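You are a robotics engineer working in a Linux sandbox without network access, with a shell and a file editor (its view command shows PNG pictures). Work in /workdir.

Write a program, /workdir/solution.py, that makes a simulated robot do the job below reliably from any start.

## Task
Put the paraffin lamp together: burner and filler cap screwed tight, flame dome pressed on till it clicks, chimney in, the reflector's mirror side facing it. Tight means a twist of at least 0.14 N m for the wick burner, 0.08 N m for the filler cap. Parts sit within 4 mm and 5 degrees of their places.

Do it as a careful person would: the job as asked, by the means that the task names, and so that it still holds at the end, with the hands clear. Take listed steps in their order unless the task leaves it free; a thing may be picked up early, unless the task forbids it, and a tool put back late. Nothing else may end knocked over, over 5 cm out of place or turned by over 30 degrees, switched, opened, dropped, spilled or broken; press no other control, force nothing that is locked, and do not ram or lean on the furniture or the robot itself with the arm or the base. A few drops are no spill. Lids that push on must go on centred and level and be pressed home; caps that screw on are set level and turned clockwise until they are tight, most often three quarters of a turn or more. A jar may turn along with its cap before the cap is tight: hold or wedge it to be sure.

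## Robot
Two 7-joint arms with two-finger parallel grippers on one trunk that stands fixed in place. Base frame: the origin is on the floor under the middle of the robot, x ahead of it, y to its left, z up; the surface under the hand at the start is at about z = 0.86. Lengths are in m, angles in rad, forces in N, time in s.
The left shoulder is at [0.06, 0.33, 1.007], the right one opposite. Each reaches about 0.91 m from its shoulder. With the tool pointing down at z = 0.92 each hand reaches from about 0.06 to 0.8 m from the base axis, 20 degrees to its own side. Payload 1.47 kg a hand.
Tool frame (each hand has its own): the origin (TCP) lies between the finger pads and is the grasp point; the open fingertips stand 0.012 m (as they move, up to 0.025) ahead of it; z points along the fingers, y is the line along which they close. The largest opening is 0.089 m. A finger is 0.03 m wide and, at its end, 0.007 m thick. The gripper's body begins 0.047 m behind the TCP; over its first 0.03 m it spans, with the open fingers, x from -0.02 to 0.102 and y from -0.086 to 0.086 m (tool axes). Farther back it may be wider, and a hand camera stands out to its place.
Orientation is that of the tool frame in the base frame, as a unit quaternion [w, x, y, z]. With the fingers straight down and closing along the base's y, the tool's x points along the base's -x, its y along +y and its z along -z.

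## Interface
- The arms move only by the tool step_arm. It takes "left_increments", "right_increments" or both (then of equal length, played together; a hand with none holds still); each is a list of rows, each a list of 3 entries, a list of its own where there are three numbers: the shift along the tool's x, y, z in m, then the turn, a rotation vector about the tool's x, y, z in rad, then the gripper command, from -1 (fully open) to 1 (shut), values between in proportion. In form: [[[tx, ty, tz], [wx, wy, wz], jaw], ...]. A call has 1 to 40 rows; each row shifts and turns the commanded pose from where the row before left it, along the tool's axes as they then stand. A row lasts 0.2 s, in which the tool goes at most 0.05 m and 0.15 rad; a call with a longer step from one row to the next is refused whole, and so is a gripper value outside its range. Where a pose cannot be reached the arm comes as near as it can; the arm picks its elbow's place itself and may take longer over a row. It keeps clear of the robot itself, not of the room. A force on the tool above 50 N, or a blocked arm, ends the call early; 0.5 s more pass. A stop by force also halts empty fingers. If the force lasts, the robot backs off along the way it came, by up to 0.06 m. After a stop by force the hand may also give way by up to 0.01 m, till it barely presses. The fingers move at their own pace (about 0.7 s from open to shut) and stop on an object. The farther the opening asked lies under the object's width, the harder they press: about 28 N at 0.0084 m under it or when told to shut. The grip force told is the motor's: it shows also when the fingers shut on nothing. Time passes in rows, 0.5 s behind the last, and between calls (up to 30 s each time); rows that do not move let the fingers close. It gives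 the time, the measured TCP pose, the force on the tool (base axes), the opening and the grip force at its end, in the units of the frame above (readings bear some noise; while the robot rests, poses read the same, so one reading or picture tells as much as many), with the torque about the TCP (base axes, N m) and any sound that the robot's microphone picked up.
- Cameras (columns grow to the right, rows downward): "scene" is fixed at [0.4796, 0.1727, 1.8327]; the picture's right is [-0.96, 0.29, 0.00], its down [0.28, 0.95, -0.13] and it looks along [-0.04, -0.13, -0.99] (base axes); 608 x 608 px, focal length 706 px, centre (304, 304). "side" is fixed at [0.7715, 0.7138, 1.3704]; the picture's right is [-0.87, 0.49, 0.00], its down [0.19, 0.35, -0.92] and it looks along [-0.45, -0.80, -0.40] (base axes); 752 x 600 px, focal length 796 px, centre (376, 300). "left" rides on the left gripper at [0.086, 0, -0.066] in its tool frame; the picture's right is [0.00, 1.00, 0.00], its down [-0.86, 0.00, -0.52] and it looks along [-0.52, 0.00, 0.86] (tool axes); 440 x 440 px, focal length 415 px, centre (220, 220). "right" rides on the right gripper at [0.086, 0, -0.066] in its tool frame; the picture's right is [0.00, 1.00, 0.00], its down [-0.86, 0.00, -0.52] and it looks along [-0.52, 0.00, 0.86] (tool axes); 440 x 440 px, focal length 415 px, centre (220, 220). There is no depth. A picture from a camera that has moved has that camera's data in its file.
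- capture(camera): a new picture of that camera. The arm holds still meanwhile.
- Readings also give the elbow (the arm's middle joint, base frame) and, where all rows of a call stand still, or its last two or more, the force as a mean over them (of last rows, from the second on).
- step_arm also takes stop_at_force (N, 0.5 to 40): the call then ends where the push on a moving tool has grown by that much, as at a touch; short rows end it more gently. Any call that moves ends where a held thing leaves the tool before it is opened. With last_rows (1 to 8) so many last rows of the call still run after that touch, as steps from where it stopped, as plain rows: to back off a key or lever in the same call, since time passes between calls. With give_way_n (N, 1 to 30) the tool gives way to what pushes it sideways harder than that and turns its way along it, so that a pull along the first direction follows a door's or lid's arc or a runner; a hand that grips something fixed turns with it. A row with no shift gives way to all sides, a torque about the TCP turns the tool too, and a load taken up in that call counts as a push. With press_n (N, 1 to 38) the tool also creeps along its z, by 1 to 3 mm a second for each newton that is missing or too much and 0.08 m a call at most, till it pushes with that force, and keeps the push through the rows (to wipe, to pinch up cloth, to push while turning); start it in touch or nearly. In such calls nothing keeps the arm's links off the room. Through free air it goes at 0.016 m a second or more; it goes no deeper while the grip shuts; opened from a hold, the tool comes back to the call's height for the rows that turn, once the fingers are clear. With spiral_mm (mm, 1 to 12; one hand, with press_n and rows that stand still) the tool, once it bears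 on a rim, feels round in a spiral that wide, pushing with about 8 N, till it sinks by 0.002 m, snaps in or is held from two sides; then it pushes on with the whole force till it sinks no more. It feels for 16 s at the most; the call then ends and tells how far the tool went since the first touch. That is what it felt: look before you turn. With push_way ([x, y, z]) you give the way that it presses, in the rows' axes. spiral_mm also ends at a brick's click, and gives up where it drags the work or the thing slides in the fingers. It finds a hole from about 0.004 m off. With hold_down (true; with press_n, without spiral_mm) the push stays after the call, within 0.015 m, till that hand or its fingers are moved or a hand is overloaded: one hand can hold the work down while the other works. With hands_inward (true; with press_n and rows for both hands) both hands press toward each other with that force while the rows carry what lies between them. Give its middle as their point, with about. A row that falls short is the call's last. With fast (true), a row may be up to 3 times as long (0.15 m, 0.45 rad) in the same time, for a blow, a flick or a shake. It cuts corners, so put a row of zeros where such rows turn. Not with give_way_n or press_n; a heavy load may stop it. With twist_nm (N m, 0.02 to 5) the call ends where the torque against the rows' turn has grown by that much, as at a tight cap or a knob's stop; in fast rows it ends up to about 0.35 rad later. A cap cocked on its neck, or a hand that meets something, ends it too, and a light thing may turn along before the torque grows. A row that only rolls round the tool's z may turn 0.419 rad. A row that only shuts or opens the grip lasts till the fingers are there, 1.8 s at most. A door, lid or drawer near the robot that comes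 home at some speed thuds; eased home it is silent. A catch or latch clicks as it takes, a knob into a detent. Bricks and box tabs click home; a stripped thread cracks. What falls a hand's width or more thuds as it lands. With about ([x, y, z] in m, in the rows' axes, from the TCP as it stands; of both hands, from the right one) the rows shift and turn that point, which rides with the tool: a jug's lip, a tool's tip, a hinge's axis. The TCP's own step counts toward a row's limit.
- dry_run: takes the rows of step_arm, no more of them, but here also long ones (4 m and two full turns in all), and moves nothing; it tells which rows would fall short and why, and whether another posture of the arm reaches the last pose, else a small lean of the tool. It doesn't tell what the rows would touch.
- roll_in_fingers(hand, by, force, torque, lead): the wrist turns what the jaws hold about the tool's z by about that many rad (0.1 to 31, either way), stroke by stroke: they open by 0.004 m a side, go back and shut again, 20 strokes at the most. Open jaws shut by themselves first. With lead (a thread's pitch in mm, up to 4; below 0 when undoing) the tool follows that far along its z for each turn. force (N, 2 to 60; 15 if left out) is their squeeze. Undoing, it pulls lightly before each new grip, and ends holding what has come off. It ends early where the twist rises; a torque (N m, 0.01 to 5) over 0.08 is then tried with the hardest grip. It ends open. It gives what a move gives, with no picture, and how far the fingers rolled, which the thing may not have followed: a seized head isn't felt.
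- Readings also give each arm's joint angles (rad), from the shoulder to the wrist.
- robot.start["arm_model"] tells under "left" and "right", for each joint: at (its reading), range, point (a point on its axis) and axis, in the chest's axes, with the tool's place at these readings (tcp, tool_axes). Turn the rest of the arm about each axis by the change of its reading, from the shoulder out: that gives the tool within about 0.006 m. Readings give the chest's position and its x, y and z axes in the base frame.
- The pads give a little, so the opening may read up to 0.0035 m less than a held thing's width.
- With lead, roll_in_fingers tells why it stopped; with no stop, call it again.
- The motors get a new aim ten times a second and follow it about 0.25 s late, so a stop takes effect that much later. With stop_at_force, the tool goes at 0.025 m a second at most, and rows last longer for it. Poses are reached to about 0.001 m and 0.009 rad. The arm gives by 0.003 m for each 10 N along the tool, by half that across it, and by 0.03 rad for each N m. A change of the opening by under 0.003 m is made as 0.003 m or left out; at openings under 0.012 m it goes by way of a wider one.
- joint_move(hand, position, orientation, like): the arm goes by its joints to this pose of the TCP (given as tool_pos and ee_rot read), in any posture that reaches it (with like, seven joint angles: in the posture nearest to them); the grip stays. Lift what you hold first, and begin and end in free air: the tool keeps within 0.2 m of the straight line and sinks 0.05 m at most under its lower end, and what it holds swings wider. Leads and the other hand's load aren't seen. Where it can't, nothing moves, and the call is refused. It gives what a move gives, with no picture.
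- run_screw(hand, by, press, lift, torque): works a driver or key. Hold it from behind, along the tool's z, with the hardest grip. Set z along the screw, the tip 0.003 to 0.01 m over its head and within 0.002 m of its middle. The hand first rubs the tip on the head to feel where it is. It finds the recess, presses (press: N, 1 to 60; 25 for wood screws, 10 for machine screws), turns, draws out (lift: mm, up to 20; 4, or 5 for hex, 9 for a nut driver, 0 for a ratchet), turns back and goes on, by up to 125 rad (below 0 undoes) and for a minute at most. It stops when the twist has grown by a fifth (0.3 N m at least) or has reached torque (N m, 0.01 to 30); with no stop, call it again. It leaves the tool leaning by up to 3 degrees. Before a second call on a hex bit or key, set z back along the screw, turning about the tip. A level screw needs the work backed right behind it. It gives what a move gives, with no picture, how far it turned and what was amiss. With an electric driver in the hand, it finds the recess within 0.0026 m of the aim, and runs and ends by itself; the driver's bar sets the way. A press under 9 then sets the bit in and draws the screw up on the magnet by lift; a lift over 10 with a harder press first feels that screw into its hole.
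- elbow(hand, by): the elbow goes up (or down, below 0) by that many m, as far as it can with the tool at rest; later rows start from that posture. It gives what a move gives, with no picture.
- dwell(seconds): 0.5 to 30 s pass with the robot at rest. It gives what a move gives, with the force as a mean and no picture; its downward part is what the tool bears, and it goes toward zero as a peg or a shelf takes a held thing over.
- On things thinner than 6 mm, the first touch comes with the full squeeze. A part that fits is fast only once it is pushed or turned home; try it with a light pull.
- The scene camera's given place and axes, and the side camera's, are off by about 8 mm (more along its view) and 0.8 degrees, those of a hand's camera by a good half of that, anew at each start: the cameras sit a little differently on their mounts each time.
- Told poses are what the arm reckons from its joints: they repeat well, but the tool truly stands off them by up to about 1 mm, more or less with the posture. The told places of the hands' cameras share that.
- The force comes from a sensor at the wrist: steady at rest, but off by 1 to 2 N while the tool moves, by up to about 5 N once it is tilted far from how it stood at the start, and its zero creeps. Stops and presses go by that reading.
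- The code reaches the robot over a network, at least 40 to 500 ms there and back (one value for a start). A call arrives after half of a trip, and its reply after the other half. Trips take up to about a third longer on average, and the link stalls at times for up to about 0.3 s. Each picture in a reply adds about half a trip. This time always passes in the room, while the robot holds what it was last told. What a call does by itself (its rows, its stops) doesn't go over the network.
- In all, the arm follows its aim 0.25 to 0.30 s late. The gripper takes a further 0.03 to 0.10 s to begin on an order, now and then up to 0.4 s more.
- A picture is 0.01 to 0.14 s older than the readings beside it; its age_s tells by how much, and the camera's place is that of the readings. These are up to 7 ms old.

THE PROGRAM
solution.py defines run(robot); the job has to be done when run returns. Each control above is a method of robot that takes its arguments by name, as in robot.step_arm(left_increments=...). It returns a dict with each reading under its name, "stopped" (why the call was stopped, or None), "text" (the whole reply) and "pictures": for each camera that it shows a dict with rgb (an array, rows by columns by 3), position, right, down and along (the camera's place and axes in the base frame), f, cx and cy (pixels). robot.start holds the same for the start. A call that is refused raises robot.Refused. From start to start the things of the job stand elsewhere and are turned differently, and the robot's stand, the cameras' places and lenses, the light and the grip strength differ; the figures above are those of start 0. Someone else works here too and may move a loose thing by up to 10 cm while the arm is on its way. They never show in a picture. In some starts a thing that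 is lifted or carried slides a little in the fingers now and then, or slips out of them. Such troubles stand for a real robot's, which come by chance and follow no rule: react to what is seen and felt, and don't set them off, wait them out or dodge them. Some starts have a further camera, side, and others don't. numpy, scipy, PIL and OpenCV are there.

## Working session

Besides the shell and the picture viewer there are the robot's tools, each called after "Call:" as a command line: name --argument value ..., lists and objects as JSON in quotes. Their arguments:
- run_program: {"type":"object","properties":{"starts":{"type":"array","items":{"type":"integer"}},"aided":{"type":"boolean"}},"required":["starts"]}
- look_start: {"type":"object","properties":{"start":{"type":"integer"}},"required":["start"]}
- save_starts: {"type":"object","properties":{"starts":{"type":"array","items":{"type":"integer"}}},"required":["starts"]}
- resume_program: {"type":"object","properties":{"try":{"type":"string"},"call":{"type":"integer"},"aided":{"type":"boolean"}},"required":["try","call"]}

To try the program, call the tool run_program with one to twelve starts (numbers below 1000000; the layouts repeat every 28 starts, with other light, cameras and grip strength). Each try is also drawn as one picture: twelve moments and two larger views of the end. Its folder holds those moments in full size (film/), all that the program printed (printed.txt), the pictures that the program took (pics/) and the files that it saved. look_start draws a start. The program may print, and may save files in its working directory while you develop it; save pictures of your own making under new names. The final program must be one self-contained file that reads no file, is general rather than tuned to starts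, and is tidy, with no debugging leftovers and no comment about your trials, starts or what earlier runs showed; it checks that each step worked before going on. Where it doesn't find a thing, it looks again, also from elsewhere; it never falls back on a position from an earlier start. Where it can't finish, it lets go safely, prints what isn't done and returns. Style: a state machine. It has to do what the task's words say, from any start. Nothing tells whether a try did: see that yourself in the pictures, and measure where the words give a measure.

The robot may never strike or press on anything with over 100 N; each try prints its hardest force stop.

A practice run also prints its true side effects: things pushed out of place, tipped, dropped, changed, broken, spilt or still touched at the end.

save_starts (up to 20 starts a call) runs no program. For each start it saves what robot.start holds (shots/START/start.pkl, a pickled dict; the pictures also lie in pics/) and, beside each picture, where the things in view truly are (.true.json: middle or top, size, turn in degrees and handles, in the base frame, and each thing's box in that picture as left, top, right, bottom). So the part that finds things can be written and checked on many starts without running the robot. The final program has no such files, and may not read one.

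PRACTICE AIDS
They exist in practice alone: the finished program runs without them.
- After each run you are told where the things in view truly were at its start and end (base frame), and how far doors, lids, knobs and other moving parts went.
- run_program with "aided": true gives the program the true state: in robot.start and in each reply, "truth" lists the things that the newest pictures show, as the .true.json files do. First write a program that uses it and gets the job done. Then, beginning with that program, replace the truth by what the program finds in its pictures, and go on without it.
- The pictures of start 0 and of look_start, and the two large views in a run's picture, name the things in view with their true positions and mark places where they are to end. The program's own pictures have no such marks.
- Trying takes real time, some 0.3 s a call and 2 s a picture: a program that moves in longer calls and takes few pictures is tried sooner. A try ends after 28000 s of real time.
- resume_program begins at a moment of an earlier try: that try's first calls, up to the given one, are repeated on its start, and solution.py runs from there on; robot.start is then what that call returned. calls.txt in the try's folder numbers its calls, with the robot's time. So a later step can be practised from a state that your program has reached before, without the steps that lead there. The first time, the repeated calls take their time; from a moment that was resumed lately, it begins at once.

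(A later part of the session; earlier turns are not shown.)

```bash
cd /workdir && kill 5612 5616; cp -r src work/bak/src10; grep -c Traceback work/fz1.txt; grep -c '^END' work/fz1.txt; cat src/10_geometry.py src/15_gripper.py src/30_bench.py
```

```text
1
17
"""Put the paraffin lamp together: burner, filler cap, flame dome, chimney, reflector.

The cameras are calibrated on the tank. Each part is found by its colour and its edges,
gripped so that it can reach its seat (by way of a spot on the table if it has to be turned
over), measured in the fingers, lowered by touch, fastened and checked. Job is the state machine.
"""
import contextlib
import itertools
from collections import Counter, namedtuple

import cv2
import numpy as np
from numpy.linalg import inv, norm
from scipy import ndimage
from scipy.sparse.csgraph import dijkstra
from scipy.spatial.transform import Rotation

MM = 0.001
TABLE = 0.86
UP, STILL = np.array([0.0, 0.0, 1.0]), np.zeros(3)
HANDS = ("left", "right")
OTHER = {"left": "right", "right": "left"}


class Trouble(Exception):
    """A step did not work out."""


class Blocked(Trouble):
    """An arm cannot get to where it should go."""


# --------------------------------------------------------------------------
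# Poses: 4 x 4 matrices, alone or stacked
# --------------------------------------------------------------------------

def shift(*offset):
    pose = np.eye(4)
    pose[:3, 3] = np.ravel(offset)
    return pose


def turn(*vector):
    pose = np.eye(4)
    pose[:3, :3] = Rotation.from_rotvec(np.ravel(vector)).as_matrix()
    return pose


def yaw(angle):
    return turn(0, 0, angle)


def pitch(angle):
    return turn(0, angle, 0)


def circle(count):
    return np.arange(count) * 2 * np.pi / count


def carry(pose, points):
    return points @ pose[..., :3, :3].swapaxes(-1, -2) + pose[..., None, :3, 3]


def quaternion(pose):
    return np.roll(Rotation.from_matrix(pose[:3, :3]).as_quat(), 1)


def rotation_vector(pose):
    return Rotation.from_matrix(pose[..., :3, :3]).as_rotvec()


def unit(vectors):
    return vectors / (norm(vectors, axis=-1, keepdims=True) + 1e-12)


def angle_between(a, b):
    return np.arccos(np.clip(unit(a) @ unit(b), -1, 1))


def swing(a, b):
    """The smallest turn that takes direction a to direction b."""
    return turn(unit(np.cross(a, b) + [1e-9, 0, 0]) * angle_between(a, b))


def between(a, b, share):
    """The pose at this share of the straight way from a to b."""
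    pose = a @ turn(share * rotation_vector(inv(a) @ b))
    pose[:3, 3] += share * (b[:3, 3] - a[:3, 3])
    return pose


def grid(radius, step, axes=np.eye(3)[:2]):
    """Offsets within a radius, in the plane of two axes."""
    line = np.arange(-(radius // step), radius // step + 1) * step
    plane = np.stack(np.meshgrid(line, line), -1).reshape(-1, 2)
    return plane[norm(plane, axis=1) <= radius + step / 2] @ axes


def layers(offsets, way, step):
    """The offsets, and the same again a step to either side."""
    return np.vstack([offsets + side * step * way for side in (0, -1, 1)])


def spread(a, b, spacing):
    """Evenly spaced points between two points."""
    count = max(1, round(norm(b - a) / spacing))
    return a + np.outer((np.arange(count) + 0.5) / count, b - a)


# --------------------------------------------------------------------------
# Bodies: they tell distances, surface points and the edges that a camera sees
# --------------------------------------------------------------------------

class Lathe:
    """A turned body, given by its section as (radius, height) corners in mm.

    Rims and flanks number the corners and sides that show as edges; weight is how much these count.
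    """
    CELL, BORDER = 0.25 * MM, 50 * MM

    def __init__(self, section, rims=(), flanks=(), at=np.eye(4), weight=1.0):
        self.section, self.weight = np.array(section) * MM, weight
        self.rims, self.flanks, self.at, self.back = rims, flanks, at, inv(at)
        self.corner = np.array([0, self.section[:, 1].min() - self.BORDER])
        width, height = ((self.section.max(0) + self.BORDER - self.corner) / self.CELL).astype(int)
        inside = np.zeros((height, width), np.uint8)
        cv2.fillPoly(inside, [np.round((self.section - self.corner) / self.CELL).astype(np.int32)], 1)
        self.field = self.CELL * (cv2.distanceTransform(1 - inside, cv2.DIST_L2, 0)
                                  - cv2.distanceTransform(inside, cv2.DIST_L2, 0) + inside)

    def distance(self, points):
        local = carry(self.back, points)
        column = np.hypot(local[..., 0], local[..., 1]) / self.CELL
        row = (local[..., 2] - self.corner[1]) / self.CELL
        i = np.clip(row + 0.5, 0, self.field.shape[0] - 1).astype(int)
        j = np.minimum(column + 0.5, self.field.shape[1] - 1).astype(int)
        return self.field[i, j] + self.CELL * np.maximum(np.hypot(row - i, column - j) - 1, 0)

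    def ring(self, radius, height, spacing):
        angles = circle(max(8, int(2 * np.pi * radius / spacing)))
        cos, sin = np.cos(angles), np.sin(angles)
        return np.c_[radius * cos, radius * sin, height + 0 * cos], np.c_[-sin, cos, 0 * cos]

    def surface(self, spacing):
        sides = zip(self.section, self.section[1:])
        corners = [self.section] + [spread(a, b, spacing) for a, b in sides if norm(b - a) > spacing]
        return carry(self.at, np.vstack([self.ring(*c, spacing)[0] for c in np.vstack(corners)]))

    def edges(self, eye, spacing):
        eye, spacing = carry(self.back, eye)[0], spacing / self.weight
        found = [self.ring(*self.section[i], spacing) for i in self.rims]
        for i in self.flanks:
            (r0, z0), (r1, z1) = self.section[i:i + 2]
            cosine = (r0 + (r1 - r0) * (eye[2] - z0) / (z1 - z0)) / (np.hypot(*eye[:2]) + 1e-9)
            for side in (-1, 1) if abs(cosine) < 1 else ():
                angle = np.arctan2(eye[1], eye[0]) + side * np.arccos(cosine)
                way = np.array([np.cos(angle), np.sin(angle), 0])
                found.append(line_edge(r0 * way + z0 * UP, r1 * way + z1 * UP, spacing))
        return join_edges(found, self.at)


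class Block:
    """A box, given by its ranges along x, y and z in mm."""

    def __init__(self, x, y, z, at=np.eye(4), lines=None):
        self.ranges = np.sort([x, y, z]) * MM
        self.middle, self.half = self.ranges.mean(1), np.ptp(self.ranges, axis=1) / 2
        self.at, self.back = at, inv(at)
        corners = np.array(list(itertools.product(*self.ranges)))
        self.lines = [(a, b) for a, b in itertools.combinations(corners, 2)
                      if (a != b).sum() == 1 and (lines is None or lines(a / MM, b / MM))]

    def distance(self, points):
        beyond = np.abs(carry(self.back, points) - self.middle) - self.half
        x, y, z = np.moveaxis(beyond, -1, 0)
        outside = np.sqrt(np.maximum(x, 0) ** 2 + np.maximum(y, 0) ** 2 + np.maximum(z, 0) ** 2)
        return outside + np.minimum(np.maximum(np.maximum(x, y), z), 0)

    def surface(self, spacing):
        axes = [np.linspace(low, high, int((high - low) / spacing) + 2) for low, high in self.ranges]
        points = np.array(list(itertools.product(*axes)))
        return carry(self.at, points[(np.abs(points - self.middle) > self.half - 1e-9).any(1)])

    def edges(self, eye, spacing):
        return join_edges([line_edge(a, b, spacing) for a, b in self.lines], self.at)


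def line_edge(a, b, spacing):
    points = spread(a, b, spacing)
    return points, np.tile(unit(b - a), (len(points), 1))


def join_edges(found, pose):
    points, tangents = (np.vstack([np.zeros((0, 3))] + [edge[i] for edge in found]) for i in (0, 1))
    return carry(pose, points), tangents @ pose[:3, :3].T


class Thing:
    """Bodies that move together. Its guards count for collisions but are not looked for.

    Sure is the share of its edges that a good picture shows.
    """

    def __init__(self, name, bodies, guards=(), glass=False, pose=None):
        self.name, self.bodies, self.guards, self.glass, self.pose = name, list(bodies), list(guards), glass, pose
        self.held, self.sure = False, 0.38 if glass else 0.47
        self.points = np.vstack([body.surface(12 * MM) for body in self.bodies + self.guards])
        self.middle = (self.points.min(0) + self.points.max(0)) / 2
        self.radius = norm(self.points - self.middle, axis=1).max()

    def centre(self, pose=None):
        return carry(self.pose if pose is None else pose, self.middle)[..., 0, :]

    def cloud(self, pose=None):
        return carry(self.pose if pose is None else pose, self.points)

    def distance(self, points, pose=None, within=0.12, guards=True):
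        """Distances to the thing; far points get that to its bounding sphere."""
        local = carry(inv(self.pose if pose is None else pose), points)
        result = norm(local - self.middle, axis=-1) - self.radius
        near = result < within
        if near.any():
            result[near] = np.min([b.distance(local[near]) for b in self.bodies + self.guards * guards], axis=0)
        return result

    def hides(self, points, eye, pose=None, margin=-0.3 * MM):
        """Which of the points it hides from the eye."""
        if not len(points):
            return np.zeros(0, bool)
        ways, lengths = unit(eye - points), norm(eye - points, axis=1)
        along = ((self.centre(pose) - points) * ways).sum(1)
        miss = norm(points + along[:, None] * ways - self.centre(pose), axis=1)
        chord = np.sqrt(np.maximum(self.radius ** 2 - miss ** 2, 0))
        first, last = np.maximum(along - chord, 0.8 * MM), np.minimum(along + chord, lengths - 0.03)
        hidden = last > first
        steps = first[hidden, None] + (last - first)[hidden, None] * np.linspace(0, 1, 40) ** 2
        rays = points[hidden, None] + steps[..., None] * ways[hidden, None]
        hidden[hidden] = (self.distance(rays, pose, guards=False) < margin).any(1)
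        return hidden

    def edges(self, pose, eye, spacing):
        """Points and tangents of the edges that the eye sees, in the thing's own frame."""
        eye = carry(inv(pose), eye)[0]
        points, tangents = join_edges([body.edges(eye, spacing) for body in self.bodies], np.eye(4))
        if self.glass:
            return points, tangents
        seen = ~self.hides(points, eye, np.eye(4))
        return points[seen], tangents[seen]
# --------------------------------------------------------------------------
# The robot's build
# --------------------------------------------------------------------------

OPENING = 0.0888


def fingertip(width):
    """How far the fingertips stand ahead of the TCP at this opening."""
    return np.sqrt(0.055 ** 2 - (width / 2 - 0.0089) ** 2) - 0.030


class Gripper(Thing):
    """The hand at one opening, in the tool frame; pads is the extra room that each point needs."""
    made = {}

    def __init__(self, width):
        fingers, links = [], []
        for side in (np.eye(4), yaw(np.pi)):
            tip = side @ shift(0, width / 2, fingertip(width))
            fingers += [Block((-15.5, 15.5), (0, 7), (-40, 0), tip), Block((-11, 11), (6, 12), (-46, -9), tip)]
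            links += [Block((-8, 8), (-7, 7), (-52, 0), tip @ shift(0, 0.008, -0.040) @ turn(0.85, 0, 0))]
        palm = [Block((-24, 24), (-48, 48), (-90, -47)), Block((-33, 33), (-42, 42), (-155, -90)),
                Block((-56, -30), (-16, 16), (-120, -80)), Block((76, 112), (-14, 14), (-99, -64)),
                Block((0, 64), (-6, 6), (-6, 6), shift(0.035, 0, -0.127) @ pitch(-0.61))]
        super().__init__("gripper", fingers + links + palm)
        groups = [(fingers, 0.012, 0.0), (links, 0.018, 0.003), (palm, 0.028, 0.005)]
        clouds = [(body.surface(spacing), pad) for bodies, spacing, pad in groups for body in bodies]
        self.points = np.vstack([points for points, _ in clouds])
        self.pads = np.concatenate([np.full(len(points), pad) for points, pad in clouds])

    @classmethod
    def at(cls, width):
        key = round(np.clip(width, 0, OPENING) / MM)
        if key not in cls.made:
            cls.made[key] = cls(key * MM)
        return cls.made[key]


class Arm:
    """The kinematics of one arm, for many postures at once; signs undo the mirroring of the left arm."""
    LOW = np.array([-2.8, -1.3, -2.8, 0.45, -2.8, -1.3, -2.75])
    HIGH = np.array([2.8, 1.8, 2.8, 2.5, 2.8, 2.35, 2.75])
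    LEVERS = np.array([0.6, 0.6, 0.4, 0.5, 0.3, 0.3, 0.12])
    SEEDS = np.array([[0, 0.3, 0, 1.5, 0, 1.2, 0], [0.7, 0.5, -0.9, 1.5, 1.2, 1.0, 0],
                      [-0.7, 0.5, 0.9, 1.5, -1.2, 1.0, 0], [0, 0.2, 0, 1.0, 0, -0.7, 0]])
    RADII = np.array([0.075, 0.075, 0.085, 0.09, 0.07, 0.06, 0.055, 0.055, 0.07, 0.055, 0.046, 0.044, 0.044])

    def __init__(self, model, chest):
        self.signs = np.where(np.arange(7) % 2, 1, np.sign(model["axis"][0][2]))
        self.zero = self.signs * model["at"]
        self.points, self.axes = np.array(model["point"]) + chest, unit(self.signs[:, None] * model["axis"])
        self.tool = shift(np.array(model["tcp"]) + chest)
        self.tool[:3, :3] = Rotation.from_matrix(np.transpose(model["tool_axes"])).as_matrix()
        self.shoulder = self.points[0]
        self.cross = np.array([[[0, -z, y], [z, 0, -x], [-y, x, 0]] for x, y, z in self.axes])

    def forward(self, joints):
        """Tool poses, and the points and axes of the joints."""
        angles = (np.atleast_2d(joints) - self.zero)[..., None, None]
        turns = np.eye(3) + np.sin(angles) * self.cross + (1 - np.cos(angles)) * (self.cross @ self.cross)
        pose = np.tile(np.eye(4), (len(angles), 1, 1))
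        points, axes = np.empty((2, len(angles), 7, 3))
        for i in range(7):
            points[:, i] = pose[:, :3, :3] @ self.points[i] + pose[:, :3, 3]
            axes[:, i] = pose[:, :3, :3] @ self.axes[i]
            pose[:, :3, :3] = pose[:, :3, :3] @ turns[:, i]
            pose[:, :3, 3] = points[:, i] - pose[:, :3, :3] @ self.points[i]
        return pose @ self.tool, points, axes

    def jacobian(self, joints):
        tools, points, axes = self.forward(joints)
        return tools, np.concatenate([np.cross(axes, tools[:, None, :3, 3] - points), 0.3 * axes], 2).swapaxes(1, 2)

    def seeds(self, goals):
        wrists = goals[:, :3, 3] - 0.2 * goals[:, :3, 2] - self.shoulder
        seeds = np.tile(self.SEEDS, (len(goals), 1, 1))
        seeds[..., 0] += np.arctan2(wrists[:, 1:2], wrists[:, :1])
        return seeds

    def solve(self, goals, seeds, steps=24):
        """Postures near the seeds that put the tool at the goals, and which of them do."""
        joints = np.array(seeds, float)
        for _ in range(steps):
            tools, jacobian = self.jacobian(joints)
            dots = tools[:, :3, :2].swapaxes(1, 2) @ goals[:, :3, :2]
            roll = np.arctan2(dots[:, 1, 0] - dots[:, 0, 1], dots[:, 0, 0] + dots[:, 1, 1])
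            twist = np.cross(tools[:, :3, 2], goals[:, :3, 2]) + roll[:, None] * tools[:, :3, 2]
            error = np.c_[goals[:, :3, 3] - tools[:, :3, 3], 0.3 * twist]
            damped = jacobian @ jacobian.swapaxes(1, 2) + 1e-4 * np.eye(6)
            joints[:, 6] += roll
            error[:, 3:] -= 0.3 * roll[:, None] * tools[:, :3, 2]
            step = (jacobian.swapaxes(1, 2) @ np.linalg.solve(damped, error[..., None]))[..., 0]
            joints += step / np.maximum(1, np.abs(step).max(1, keepdims=True) / 0.4)
            joints[:, :6] = np.clip(joints[:, :6], self.LOW[:6], self.HIGH[:6])
        joints[:, 6] = (joints[:, 6] + np.pi) % (2 * np.pi) - np.pi
        reached = np.abs(self.forward(joints)[0] - goals).max((1, 2)) < 1e-3
        return joints, reached & (np.abs(joints[:, 6]) < self.HIGH[6])

    def strain(self, joints):
        """How awkward postures are: near a joint's stop, twisted, or close to losing a direction."""
        near_stops = np.exp((self.LOW - joints) / 0.25) + np.exp((joints - self.HIGH) / 0.25)
        agility = np.linalg.svd(self.jacobian(joints)[1], compute_uv=False)[:, -1]
        return 0.6 * near_stops.sum(1) + 0.06 * (joints[:, [2, 4]] ** 2).sum(1) + (0.03 / agility) ** 2

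    def balls(self, joints):
        """Centres of the balls that cover the arm from its shoulder to the gripper."""
        tools, points, axes = self.forward(joints)
        shoulder, upper, elbow, wrist, flange = (points[:, i] for i in (1, 2, 3, 4, 6))
        forearm = [wrist - along * axes[:, 4] for along in (0.27, 0.2, 0.135, 0.07, 0.0)]
        hand = [tools[:, :3, 3] - back * tools[:, :3, 2] for back in (0.255, 0.215, 0.175)]
        bend = (wrist + hand[0]) / 2
        upper_arm = [(2 * shoulder + upper) / 3, (shoulder + 2 * upper) / 3, upper]
        return np.stack([*upper_arm, elbow, *forearm, bend, *hand], 1)

    def length(self, change):
        """About how far a change of the joints sweeps the hand."""
        return norm(change * self.LEVERS, axis=-1)
# --------------------------------------------------------------------------
# What stands on the table
# --------------------------------------------------------------------------

class Clutter:
    """Things that are not the lamp's: columns on the table, which pictures of bare ground carve down."""
    CELL = 0.01
    CORNER = np.array([0.15, -0.8, TABLE + 0.005])

    def __init__(self):
        self.cells = self.CORNER + self.CELL * np.moveaxis(np.mgrid[:100, :160, :25], 0, -1)
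        self.empty = np.zeros(self.cells.shape[:3], bool)
        self.edge, self.field = None, np.ones((1, 1, 1))

    def carve(self, view, bare):
        pixels = view.project(self.cells.reshape(len(self.cells), -1, 3))
        self.empty |= (view.shows(pixels) & (sample(bare.astype(np.float32), pixels) > 0.9)).reshape(self.empty.shape)

    def rebuild(self, known, trust=1.0):
        """Works out the distances anew. With full trust the columns may overhang; with less they count as lower."""
        ground = self.cells[:, :, 0]
        if self.edge is None:
            rows = self.empty[:, 55:105, 0]
            self.edge = self.CORNER[0] + self.CELL * np.median(rows.argmax(0))
        heights = np.cumprod(~self.empty, axis=2).sum(2) * (ground[..., 0] > self.edge + 0.02)
        for thing in known:
            heights[thing.distance(ground + 0.007 * UP) < 0.02] = 0
        heights = ndimage.grey_opening(heights, 2)
        solid = np.arange(45) < trust * heights[..., None] - (trust < 0.5)
        if trust == 1:
            solid = ndimage.binary_dilation(solid, iterations=6, mask=np.pad(~self.empty, ((0, 0), (0, 0), (0, 20))))
        self.field = self.CELL * (ndimage.distance_transform_edt(~solid) - 1.2) - 0.01 * solid

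    def distance(self, points):
        exact = (points - self.CORNER) / self.CELL
        index = np.clip(exact + 0.5, 0, np.array(self.field.shape) - 1).astype(int)
        return self.field[index[..., 0], index[..., 1], index[..., 2]] + np.maximum(-exact[..., 0], 0) * self.CELL


class Bench:
    """The things on the table. While it is wary, a part whose place is not known may stand anywhere."""

    def __init__(self):
        self.board, self.tank = make_board(), make_tank()
        self.parts, self.clutter, self.wary = make_parts(self.tank), Clutter(), True

    def things(self, skip=()):
        """The things whose places are known."""
        return [t for t in (self.board, self.tank, *self.parts) if t.pose is not None and t not in skip]

    def move_tank(self, pose):
        self.tank.pose = pose
        for part in self.parts:
            if part.mounted:
                part.pose = part.place()

    def stands(self, part):
        """The pose of the reflector in its stand on the board; the other parts have none."""
        return [] if part.is_round else [self.board.pose @ STAND]

    def distance(self, points, skip=(), within=0.05):
        result = np.minimum(points[..., 2] - TABLE, self.clutter.distance(points))
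        if self.wary:
            top = BOARD_TOP + 2 * max((part.radius for part in self.parts if part.pose is None), default=0)
            result = np.minimum(result, np.maximum(points[..., 2] - top, 0.3 - points[..., 0]))
        for thing in nearby([t for t in self.things(skip) if not t.held], points, within):
            result = np.minimum(result, thing.distance(points, within=within))
        return result

    def support(self, places, overhang=0.0):
        """The height of the top that carries something at these places."""
        flat = places * [1, 1, 0]
        on_board = self.board.distance(flat + (BOARD_TOP - 0.006) * UP) < overhang - 0.005
        on_tank = norm((flat - self.tank.pose[:3, 3])[..., :2], axis=-1) < 0.075
        return np.where(on_tank, BOARD_TOP + TANK_TOP, np.where(on_board, BOARD_TOP, TABLE))

    def free_spots(self, part):
        """Level places with room for the part to be set down, the roomiest first and well apart."""
        places = grid(0.4, 0.02) + [0.42, 0, 0]
        places = places[(places[:, 0] > self.clutter.edge + 0.11) & (places[:, 0] < 0.62)]
        around = places[:, None] + grid(part.radius + 0.02, 0.01)
        heights = self.support(around, 0.005)
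        places[:, 2] = heights[:, 0]
        places = places[(np.ptp(heights, axis=1) == 0) & (heights[:, 0] <= BOARD_TOP)]
        room = np.min([self.clutter.distance(places + 0.03 * UP), 0.7 * (places[:, 0] - self.clutter.edge)]
                      + [thing.distance(places + 0.03 * UP) for thing in self.things([part, self.board])], axis=0)
        merit = np.minimum(room, 0.13) - 0.1 * norm((places - self.tank.pose[:3, 3] + [0.1, 0, 0])[:, :2], axis=1)
        spots = []
        for i in np.argsort(-merit):
            if room[i] > part.radius + 0.02 and all(norm(places[i] - spot) > 0.11 for spot in spots):
                spots.append(places[i])
        return spots[:5]


def nearby(things, points, within):
    """The things that may lie within a distance of any of the points."""
    flat = points.reshape(-1, 3)
    low, high = flat.min(0), flat.max(0)
    return [t for t in things if norm(t.centre() - np.clip(t.centre(), low, high)) < t.radius + within]
```

```bash
cd /workdir && cat src/70_job.py src/60_planner.py
```

```text
# --------------------------------------------------------------------------
# The job
# --------------------------------------------------------------------------

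class Job:
    """The state machine: each state is a method that returns the next one, or raises Trouble."""
    SETBACKS = 9
    TOUCH, RESISTS = 4.0, 0.1
    FEELERS = [STILL] + [yaw(angle)[:3, 0] * 1.9 * MM for angle in circle(6)[[0, 3, 1, 4, 2, 5]]]

    def __init__(self, robot):
        self.bench = Bench()
        self.rig = Rig(robot, self.bench)
        self.eyes, self.planner = Eyes(self.rig, self.bench), Planner(self.rig, self.bench)
        self.part = self.hand = self.plan = self.spot = None
        self.way_out = []
        self.setbacks, self.tries = Counter(), 0

    def run(self):
        state = self.calibrate
        while state:
            try:
                state = state()
            except Trouble as trouble:
                print(f"Setback: {trouble}.")
                self.setbacks[self.part] += 1
                state = self.report if self.setbacks[self.part] > self.SETBACKS + 3 else self.recover

    def remaining(self):
        """The parts that are still to be done and can be."""
        given_up = {part for part in self.bench.parts if self.setbacks[part] >= self.SETBACKS}
        return [part for part in self.bench.parts if not part.done and not given_up & {part, part.host}]

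    def goal(self):
        return self.part.place() if self.spot is None else self.spot

    def is_tight_fit(self):
        """Whether the part goes to its seat or its stand, not just down on a level spot."""
        return self.spot is None or any(np.allclose(self.spot, stand) for stand in self.bench.stands(self.part))

    def park(self):
        for hand in sorted(HANDS, key=lambda hand: hand == self.hand):
            self.rig.park(hand)

    def back_out(self):
        while self.way_out:
            self.rig.slide(self.hand, self.way_out.pop())

    def leave(self, hand):
        """Opens the fingers a little and draws the hand back."""
        rig = self.rig
        if rig.load[hand]:
            rig.unload(hand)
        rig.relax(hand, max(rig.width(hand) + DROP_GAP + 0.5 * MM, 0.015))
        rig.slide(hand, rig.aim[hand] @ shift(0, 0, -Planner.STANDOFF))

    def come_to(self, hand, posture, opening):
        self.hand = hand
        self.rig.come_to(hand, posture, opening)

    def go_in(self, tool):
        """From a standoff, feels the way in to a pose at the part."""
        rig, hand = self.rig, self.hand
        rig.slide(hand, tool @ shift(0, 0, -Planner.STANDOFF))
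        self.way_out = [rig.aim[hand]]
        if rig.slide(hand, tool, 0.005, self.TOUCH + 1) and norm(rig.tool(hand)[:3, 3] - tool[:3, 3]) > 2.5 * MM:
            raise rig.dead_end(hand, f"the hand met something on its way to the {self.part.name}")

    # States: finding and choosing

    def calibrate(self):
        self.park()
        self.eyes.calibrate()
        self.eyes.look_round()
        return self.survey

    def survey(self):
        if any(self.rig.load.values()):
            return self.set_down
        wanted = self.remaining()
        if not wanted:
            return self.finish
        self.part = part = wanted[0]
        self.park()
        self.bench.wary = True
        self.eyes.survey(wanted)
        for other in wanted:
            if other.pose is None and (other is part or not self.setbacks[other]) and not self.eyes.search(other):
                self.part = other
                raise Trouble(f"the {other.name} is not to be found")
        self.bench.wary = False
        self.bench.clutter.rebuild(self.bench.things())
        sideways, height, angle = part.misfit(part.pose, part.place())
        if part.mounted or (sideways < 2.5 * MM and height < 2.5 * MM and angle < 0.06):
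            part.mounted, part.pose = True, part.place()
            return self.fasten
        return self.choose

    def choose(self):
        part, bench, views = self.part, self.bench, []
        for trust in (1, 1, 1, 0.9, 0.5, 0.4):
            bench.clutter.rebuild(bench.things(), trust)
            self.plan = self.planner.plan(part) or (self.planner.clearing(part) if trust < 1 else None)
            if self.plan:
                return self.pick
            if trust == 1 and not any(self.rig.load.values()):
                with contextlib.suppress(Blocked):
                    views.append(self.eyes.visit(part, part.pose, 0.3, views, slopes=(25, 40, 55)))
        part.lost = not part.held
        raise Trouble(f"no hand can get at the {part.name}")

    # States: moving a part

    def pick(self):
        rig, (_, hand, part, grasp, move, _, self.spot) = self.rig, self.plan
        self.come_to(hand, move.joints[0], grasp.width + PICK_GAP)
        offset = self.eyes.confirm(part, hand)
        if offset is None:
            part.lost = True
            raise Trouble(f"the {part.name} has been moved")
        closing = move.path[2][:3, 1]
        offset = (offset @ closing) * closing * [1, 1, 0]
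        part.pose = shift(offset) @ part.pose
        self.go_in(shift(offset) @ move.path[2])
        rig.grip(hand, 0)
        if abs(rig.width(hand) - grasp.width) > min(5 * MM, 0.8 * grasp.width):
            rig.grip(hand, grasp.width + PICK_GAP)
            part.lost = True
            raise rig.dead_end(hand, f"the fingers missed the {part.name}")
        if part.held:
            self.leave(OTHER[hand])
        part.pose = rig.tool(hand) @ inv(grasp.pose)
        rig.hold(hand, part, grasp.width)
        self.way_out = [shift(Planner.RISE * UP) @ rig.aim[hand]]
        self.back_out()
        self.tries = 0
        return self.carry if part is self.part else self.hold_aside

    def hold_aside(self):
        """Keeps a neighbour out of the way while the other hand fetches the part."""
        self.rig.park(self.hand)
        return self.choose

    def carry(self):
        """Brings the part over its goal. It may have sagged in the fingers, so the last stretch is felt."""
        rig, hand, part = self.rig, self.hand, self.part
        move = self.planner.put(hand, self.goal())
        if not move:
            raise Trouble(f"the {part.name} cannot be set down as it is held")
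        if self.planner.is_meeting(self.goal()):
            self.come_to(hand, move.joints[-1], 0)
            return self.choose
        self.come_to(hand, self.planner.above(hand, move, part.sag), 0)
        part.hint, above = self.goal(), rig.aim[hand]
        if rig.slide(hand, move.path[-1], 0.005, self.TOUCH):
            rig.slide(hand, above)
            return self.align
        return self.align if self.is_tight_fit() else self.lower

    def align(self):
        part, to_stand = self.part, self.spot is not None and self.is_tight_fit()
        self.eyes.measure_load(self.hand, part.host if self.spot is None else self.bench.board)
        if to_stand:
            self.spot, = self.bench.stands(part)
        sideways, height, angle = part.misfit(part.pose, self.goal())
        self.tries += 1
        if self.tries > 4:
            raise Trouble(f"the {part.name} does not go in")
        return self.carry if max(sideways, Planner.RISE - height) > 0.012 or angle > 0.15 else self.lower

    def lower(self):
        """Lowers the part by touch. On a rim it tries again a little to each side; too deep, it has missed."""
        rig, hand, part, goal = self.rig, self.hand, self.part, self.goal()
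        if part.is_round:
            goal = shift(goal[:3, 3]) @ swing(part.pose[:3, 2], goal[:3, 2]) @ shift(-part.pose[:3, 3]) @ part.pose
        tool = goal @ rig.load[hand].grasp.pose
        self.way_out, hover, rig.clicked = [shift(Planner.RISE * UP) @ tool], Planner.RISE - 0.005, False
        for offset in self.FEELERS:
            rig.slide(hand, shift(offset + hover * UP) @ tool)
            rig.slide(hand, shift(offset - 6 * MM * UP) @ tool, 0.003, self.TOUCH)
            height = rig.tool(hand)[2, 3] - tool[2, 3]
            if self.is_tight_fit() and height < -(2 + self.tries) * MM and not rig.clicked:
                break
            if height < (3.8 * MM if self.is_tight_fit() else 0.015):
                return self.release
            hover = height + 3.5 * MM
        self.back_out()
        return self.align

    def release(self):
        """Lets go. A stop at a spot counts as a setback, so that a part is not moved about for ever."""
        rig, part, self.way_out = self.rig, self.part, []
        self.leave(self.hand)
        if self.spot is not None:
            part.lost = True
            self.setbacks[part] += 1
            return self.survey
        part.mounted, part.fastened = True, part.clicks and rig.clicked
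        part.pose = part.place()
        return self.fasten

    # States: fastening

    def fasten(self):
        if self.part.fastened:
            return self.check
        return self.screw if self.part.thread else self.press if self.part.clicks else self.check

    def stand_over(self, tip, width, gap):
        """Brings a hand over the mounted part; gives the pose at the part and the turn that is free from there."""
        part, bench = self.part, self.bench
        stroke = self.planner.stroke(part, tip, width, gap)
        if not stroke:
            raise Trouble(f"there is no room to fasten the {part.name}")
        self.come_to(stroke.hand, stroke.joints, width + gap)
        before = part.pose
        bench.move_tank(self.eyes.follow(bench.tank, [self.eyes.look(stroke.hand)]))
        offset = (part.pose - before)[:3, 3] * [1, 1, 0]
        if norm(offset) > 0.01:
            raise Trouble("the tank has been moved")
        return shift(offset) @ stroke.tool, stroke.span

    def screw(self):
        """Runs the thread down stroke by stroke until it resists, then tightens it by the measured twist."""
        rig, part, thread, width = self.rig, self.part, self.part.thread, self.part.grasps[0].width
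        top, span = self.stand_over(thread.tip, width, DROP_GAP)
        self.go_in(top)
        hand, push, turned, twist = self.hand, shift(5 * MM * UP), 0.0, 0.0

        def sunk(angle):
            return min(angle * PITCH / (2 * np.pi), part.travel) * UP

        while turned < 30 and twist < thread.aim:
            rig.wind_back(hand, top @ shift(sunk(turned)), width + DROP_GAP)
            zero, angle = rig.torque(hand)[2], 0.0
            if twist < self.RESISTS:
                angle = rig.wind(hand, push[:3, 3], span, self.RESISTS)
            else:
                rig.grip(hand, 0)
            for _ in range(40):
                if angle > span - 0.02 or twist >= thread.aim:
                    break
                angle += 0.022
                rig.slide(hand, top @ shift(sunk(turned + angle)) @ push @ yaw(angle))
                twist = rig.torque(hand)[2] - zero
            turned += angle
        self.way_out = []
        self.leave(hand)
        if twist < 1.4 * thread.needed:
            raise Trouble(f"the {part.name} does not get tight")
        part.fastened, part.pose = True, part.host.pose @ part.seat
        return self.check

    def press(self):
        """Presses on the dome with the fingertips, harder step by step, until it clicks."""
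        rig, part = self.rig, self.part
        top, _ = self.stand_over(part.points[:, 2].max() + 4 * MM, 0.008, 0.0)
        self.go_in(top)
        hand = self.hand
        zero = rig.force(hand)[2]
        for depth in np.arange(0.008, 0.05, 0.003):
            rig.rows(hand, [((inv(rig.aim[hand]) @ top @ shift(depth * UP))[:3, 3], STILL, 0.008)])
            if rig.clicked or rig.force(hand)[2] - zero > 40:
                break
        part.fastened = rig.clicked
        self.back_out()
        if not part.fastened:
            part.lost = True
            raise Trouble(f"the {part.name} did not click")
        return self.check

    def check(self):
        part = self.part
        seen = self.eyes.measure_seated(part)
        sideways, height, angle = part.misfit(part.pose, part.host.pose @ part.seat)
        if seen and sideways < 3.5 * MM and height < 3 * MM and angle < 0.085:
            part.done = True
            return self.survey
        part.lost, part.fastened = not part.fastened, False
        raise Trouble(f"the {part.name} does not sit right")

    # States: ending

    def recover(self):
        """Takes the hand back out of the trouble."""
        rig, hand = self.rig, self.hand
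        if not self.eyes.palettes:
            return self.calibrate if self.setbacks[None] < 3 else self.finish
        if hand and not rig.load[hand] and rig.jaws[hand] == 0:
            rig.relax(hand, max(rig.width(hand) + DROP_GAP, 0.015))
        self.back_out()
        return self.survey

    def set_down(self):
        """Finds a place for a part that is still held."""
        self.hand = hand = self.hand if self.rig.load[self.hand] else OTHER[self.hand]
        self.part = part = self.rig.load[hand].part
        if self.setbacks[part] > self.SETBACKS:
            return self.let_go
        self.tries, as_held = 0, part.resting(shift(-part.pose[:3, 3]) @ part.pose)
        spots = self.planner.rests(part) + [shift(spot) @ as_held for spot in self.bench.free_spots(part)]
        for self.spot in spots[self.setbacks[part] // 3:]:
            if self.planner.put(hand, self.spot):
                return self.carry
        return self.let_go

    def let_go(self):
        """The last resort: lowers the load straight down until it rests on something, and opens the fingers."""
        rig, hand = self.rig, self.hand
        self.way_out, width = [rig.aim[hand]], rig.width(hand)
        rig.slide(hand, shift((TABLE - self.part.cloud()[:, 2].min() - 0.01) * UP) @ rig.aim[hand], 0.005, self.TOUCH)
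        rig.unload(hand)
        self.part.hint, self.part.pose = self.part.pose, None
        rig.grip(hand, width + PICK_GAP)
        self.back_out()
        return self.survey

    def finish(self):
        self.park()
        return self.report

    def report(self):
        missing = [part.name for part in self.bench.parts if not part.done]
        print("Not done: " + ", ".join(missing) + "." if missing else "The lamp is together.")


def run(robot):
    Job(robot).run()
# --------------------------------------------------------------------------
# Choosing grasps
# --------------------------------------------------------------------------

Plan = namedtuple("Plan", "cost hand part grasp pick put spot")
Stroke = namedtuple("Stroke", "cost hand tool span joints")


class Planner:
    """A move's path runs from a standoff in to the part (index 2), and from there straight up."""
    STANDOFF, RISE = 0.06, 0.045
    DETOUR = 3.0
    MEETING = shift(0.38, 0, 1.0)

    def __init__(self, rig, bench):
        self.rig, self.bench = rig, bench

    def path(self, tools):
        back = [tools @ shift(0, 0, -share * self.STANDOFF) for share in (1, 0.5, 0)]
        return np.stack(back + [shift(share * self.RISE * UP) @ tools for share in (0.5, 1)], -3)

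    def options(self, hand, part, pose, grasps, gap, alone=True):
        """The easiest move for each of the numbered grasps that can be made with the part at this pose."""
        spins, best = np.array([yaw(spin) for spin in part.spins]), {}
        for width in {grasp.width for grasp in grasps.values()}:
            numbers = [number for number, grasp in grasps.items() if grasp.width == width]
            tools = np.vstack([pose @ spins @ grasps[number].pose for number in numbers])
            clear = self.rig.hand_room(hand, tools, width, skip=[part], alone=alone) > 1.5 * MM
            moves = self.rig.moves(hand, self.path(tools[clear]), width + gap, [part], alone)
            for number, move in zip(np.repeat(numbers, len(spins))[clear], moves):
                if move and (number not in best or move.cost < best[number].cost):
                    best[number] = move
        return best

    def pairs(self, hand, part, picks, puts, spot=None):
        return [Plan(picks[n].cost + puts[n].cost + grasp.cost, hand, part, grasp, picks[n], puts[n], spot)
                for n, grasp in enumerate(part.grasps) if n in picks and n in puts]

    def picks(self, hand, part):
        grasps = {} if self.rig.load[hand] else dict(enumerate(part.grasps))
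        return self.options(hand, part, part.pose, grasps, PICK_GAP, alone=not part.held)

    def rests(self, part):
        """Poses in which the part could be set down for a new grasp."""
        spots = self.bench.free_spots(part)
        return self.bench.stands(part) + [shift(spot) @ rest for spot in spots for rest in part.steady]

    def meetings(self, part):
        """Poses in which one hand could offer the reflector to the other."""
        ways = [] if part.is_round or part.held else itertools.product((0, -0.9, 0.9), (0, -0.15, 0.15), circle(8))
        return [shift(0, y, 0) @ self.MEETING @ yaw(way) @ pitch(tilt) for tilt, y, way in ways]

    def is_meeting(self, pose):
        return pose[2, 3] >= self.MEETING[2, 3]

    def plan(self, part):
        """The best way to bring the part to its seat, or to a spot from which it can get there, or else just nearer.

        The seat takes both hands, one of them to look.
        """
        every, picks = dict(enumerate(part.grasps)), {hand: self.picks(hand, part) for hand in HANDS}
        if not any(picks.values()):
            return None
        seats = {hand: self.options(hand, part, part.place(), every, DROP_GAP) for hand in HANDS}
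        plans = [plan for hand in HANDS if part.held or not self.rig.load[OTHER[hand]]
                 for plan in self.pairs(hand, part, picks[hand], seats[hand])]
        if cheapest(plans) and cheapest(plans).cost < 2 * self.DETOUR:
            return cheapest(plans)
        for spot in self.meetings(part) + self.rests(part):
            plans += self.via(part, spot, picks, seats)
            if len(plans) > 3 and cheapest(plans).cost < 2 * self.DETOUR:
                break
        return cheapest(plans)

    def via(self, part, spot, picks, seats):
        """The best plan, if any, that brings the part to this spot; its cost counts the way on from there."""
        plans = []
        for hand in HANDS:
            puts = self.options(hand, part, spot, {n: part.grasps[n] for n in picks[hand]}, DROP_GAP)
            plans += self.pairs(hand, part, picks[hand], puts, spot)
        for plan in sorted(plans, key=lambda plan: plan.cost)[:6]:
            onward = self.onward(plan, seats)
            if onward or not self.is_meeting(spot):
                rest = onward.cost if onward else plan.cost + 10 * self.DETOUR
                return [plan._replace(cost=max(plan.cost, rest) + self.DETOUR)]
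        return []

    def onward(self, plan, seats):
        """The best way to the seat from the spot at which a plan leaves its part, or offers it to the other hand."""
        def ways(hand, pose, alone):
            picks = self.options(hand, plan.part, pose, {n: plan.part.grasps[n] for n in seats[hand]}, PICK_GAP, alone)
            return self.pairs(hand, plan.part, picks, seats[hand])

        if not self.is_meeting(plan.spot):
            return cheapest([way for hand in HANDS for way in ways(hand, plan.spot, True)])
        with self.rig.supposing(plan.hand, plan.put.joints[-1], plan.grasp.width):
            return cheapest(ways(OTHER[plan.hand], shift(self.RISE * UP) @ plan.spot, False))

    def clearing(self, part):
        """A way for one hand to lift a neighbour out of the way, so that the other hand can get at the part."""
        plans = []
        for other, hand in itertools.product(self.bench.parts, HANDS):
            if other is not part and other.pose is not None and not other.mounted and not any(self.rig.load.values()):
                other.held = True
                freed = set(self.picks(OTHER[hand], part))
                other.held = False
                picks = self.picks(hand, other) if freed and freed - set(self.picks(OTHER[hand], part)) else {}
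                plans += self.pairs(hand, other, picks, picks)
        return cheapest(plans)

    def put(self, hand, pose):
        """The move that sets the hand's load down in this pose, if there is one."""
        part, grasp = self.rig.load[hand]
        return self.options(hand, part, pose, {0: grasp}, DROP_GAP).get(0)

    def above(self, hand, move, height):
        """The posture that stands over the end of a move, by this height or as much of it as can be had."""
        paths = np.array([[move.path[-1], shift(share * height * UP) @ move.path[-1]] for share in (1, 0.5)])
        higher = self.rig.moves(hand, paths, self.rig.width(hand), alone=True, seeds=move.joints[-1:])
        return next(filter(None, higher), move).joints[-1]

    def stroke(self, part, tip, width, gap):
        """The widest free turn of a hand that stands over the part with its fingertips at this height."""
        grasp, strokes = Grasp(shift(0, 0, tip + fingertip(width)) @ pitch(np.pi), width, 0.0), []
        rolls = np.linspace(-2.3, 2.3, 93)
        for hand in HANDS:
            for move in self.options(hand, part, part.pose, {0: grasp}, gap).values():
                tools = move.path[2] @ np.array([yaw(roll - move.joints[2, 6]) for roll in rolls])
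                lowest = shift(0, 0, part.host.pose[2, 3] + part.seat[2, 3] - part.pose[2, 3]) @ tools
                room = np.min([self.rig.hand_room(hand, poses, width + gap, skip=[part], alone=True)
                               for poses in (lowest, shift(self.STANDOFF / 2 * UP) @ tools)], axis=0)
                arcs, count = ndimage.label(room > 1.5 * MM)
                if count:
                    first, last = np.flatnonzero(arcs == np.bincount(arcs)[1:].argmax() + 1)[[0, -1]]
                    span, joints = rolls[last] - rolls[first], np.r_[move.joints[0, :6], rolls[first]]
                    strokes.append(Stroke(move.cost + 1 / (span + 0.01), hand, tools[first], span, joints))
        return cheapest(strokes)


def cheapest(choices):
    return min(choices, key=lambda choice: choice.cost, default=None)
```

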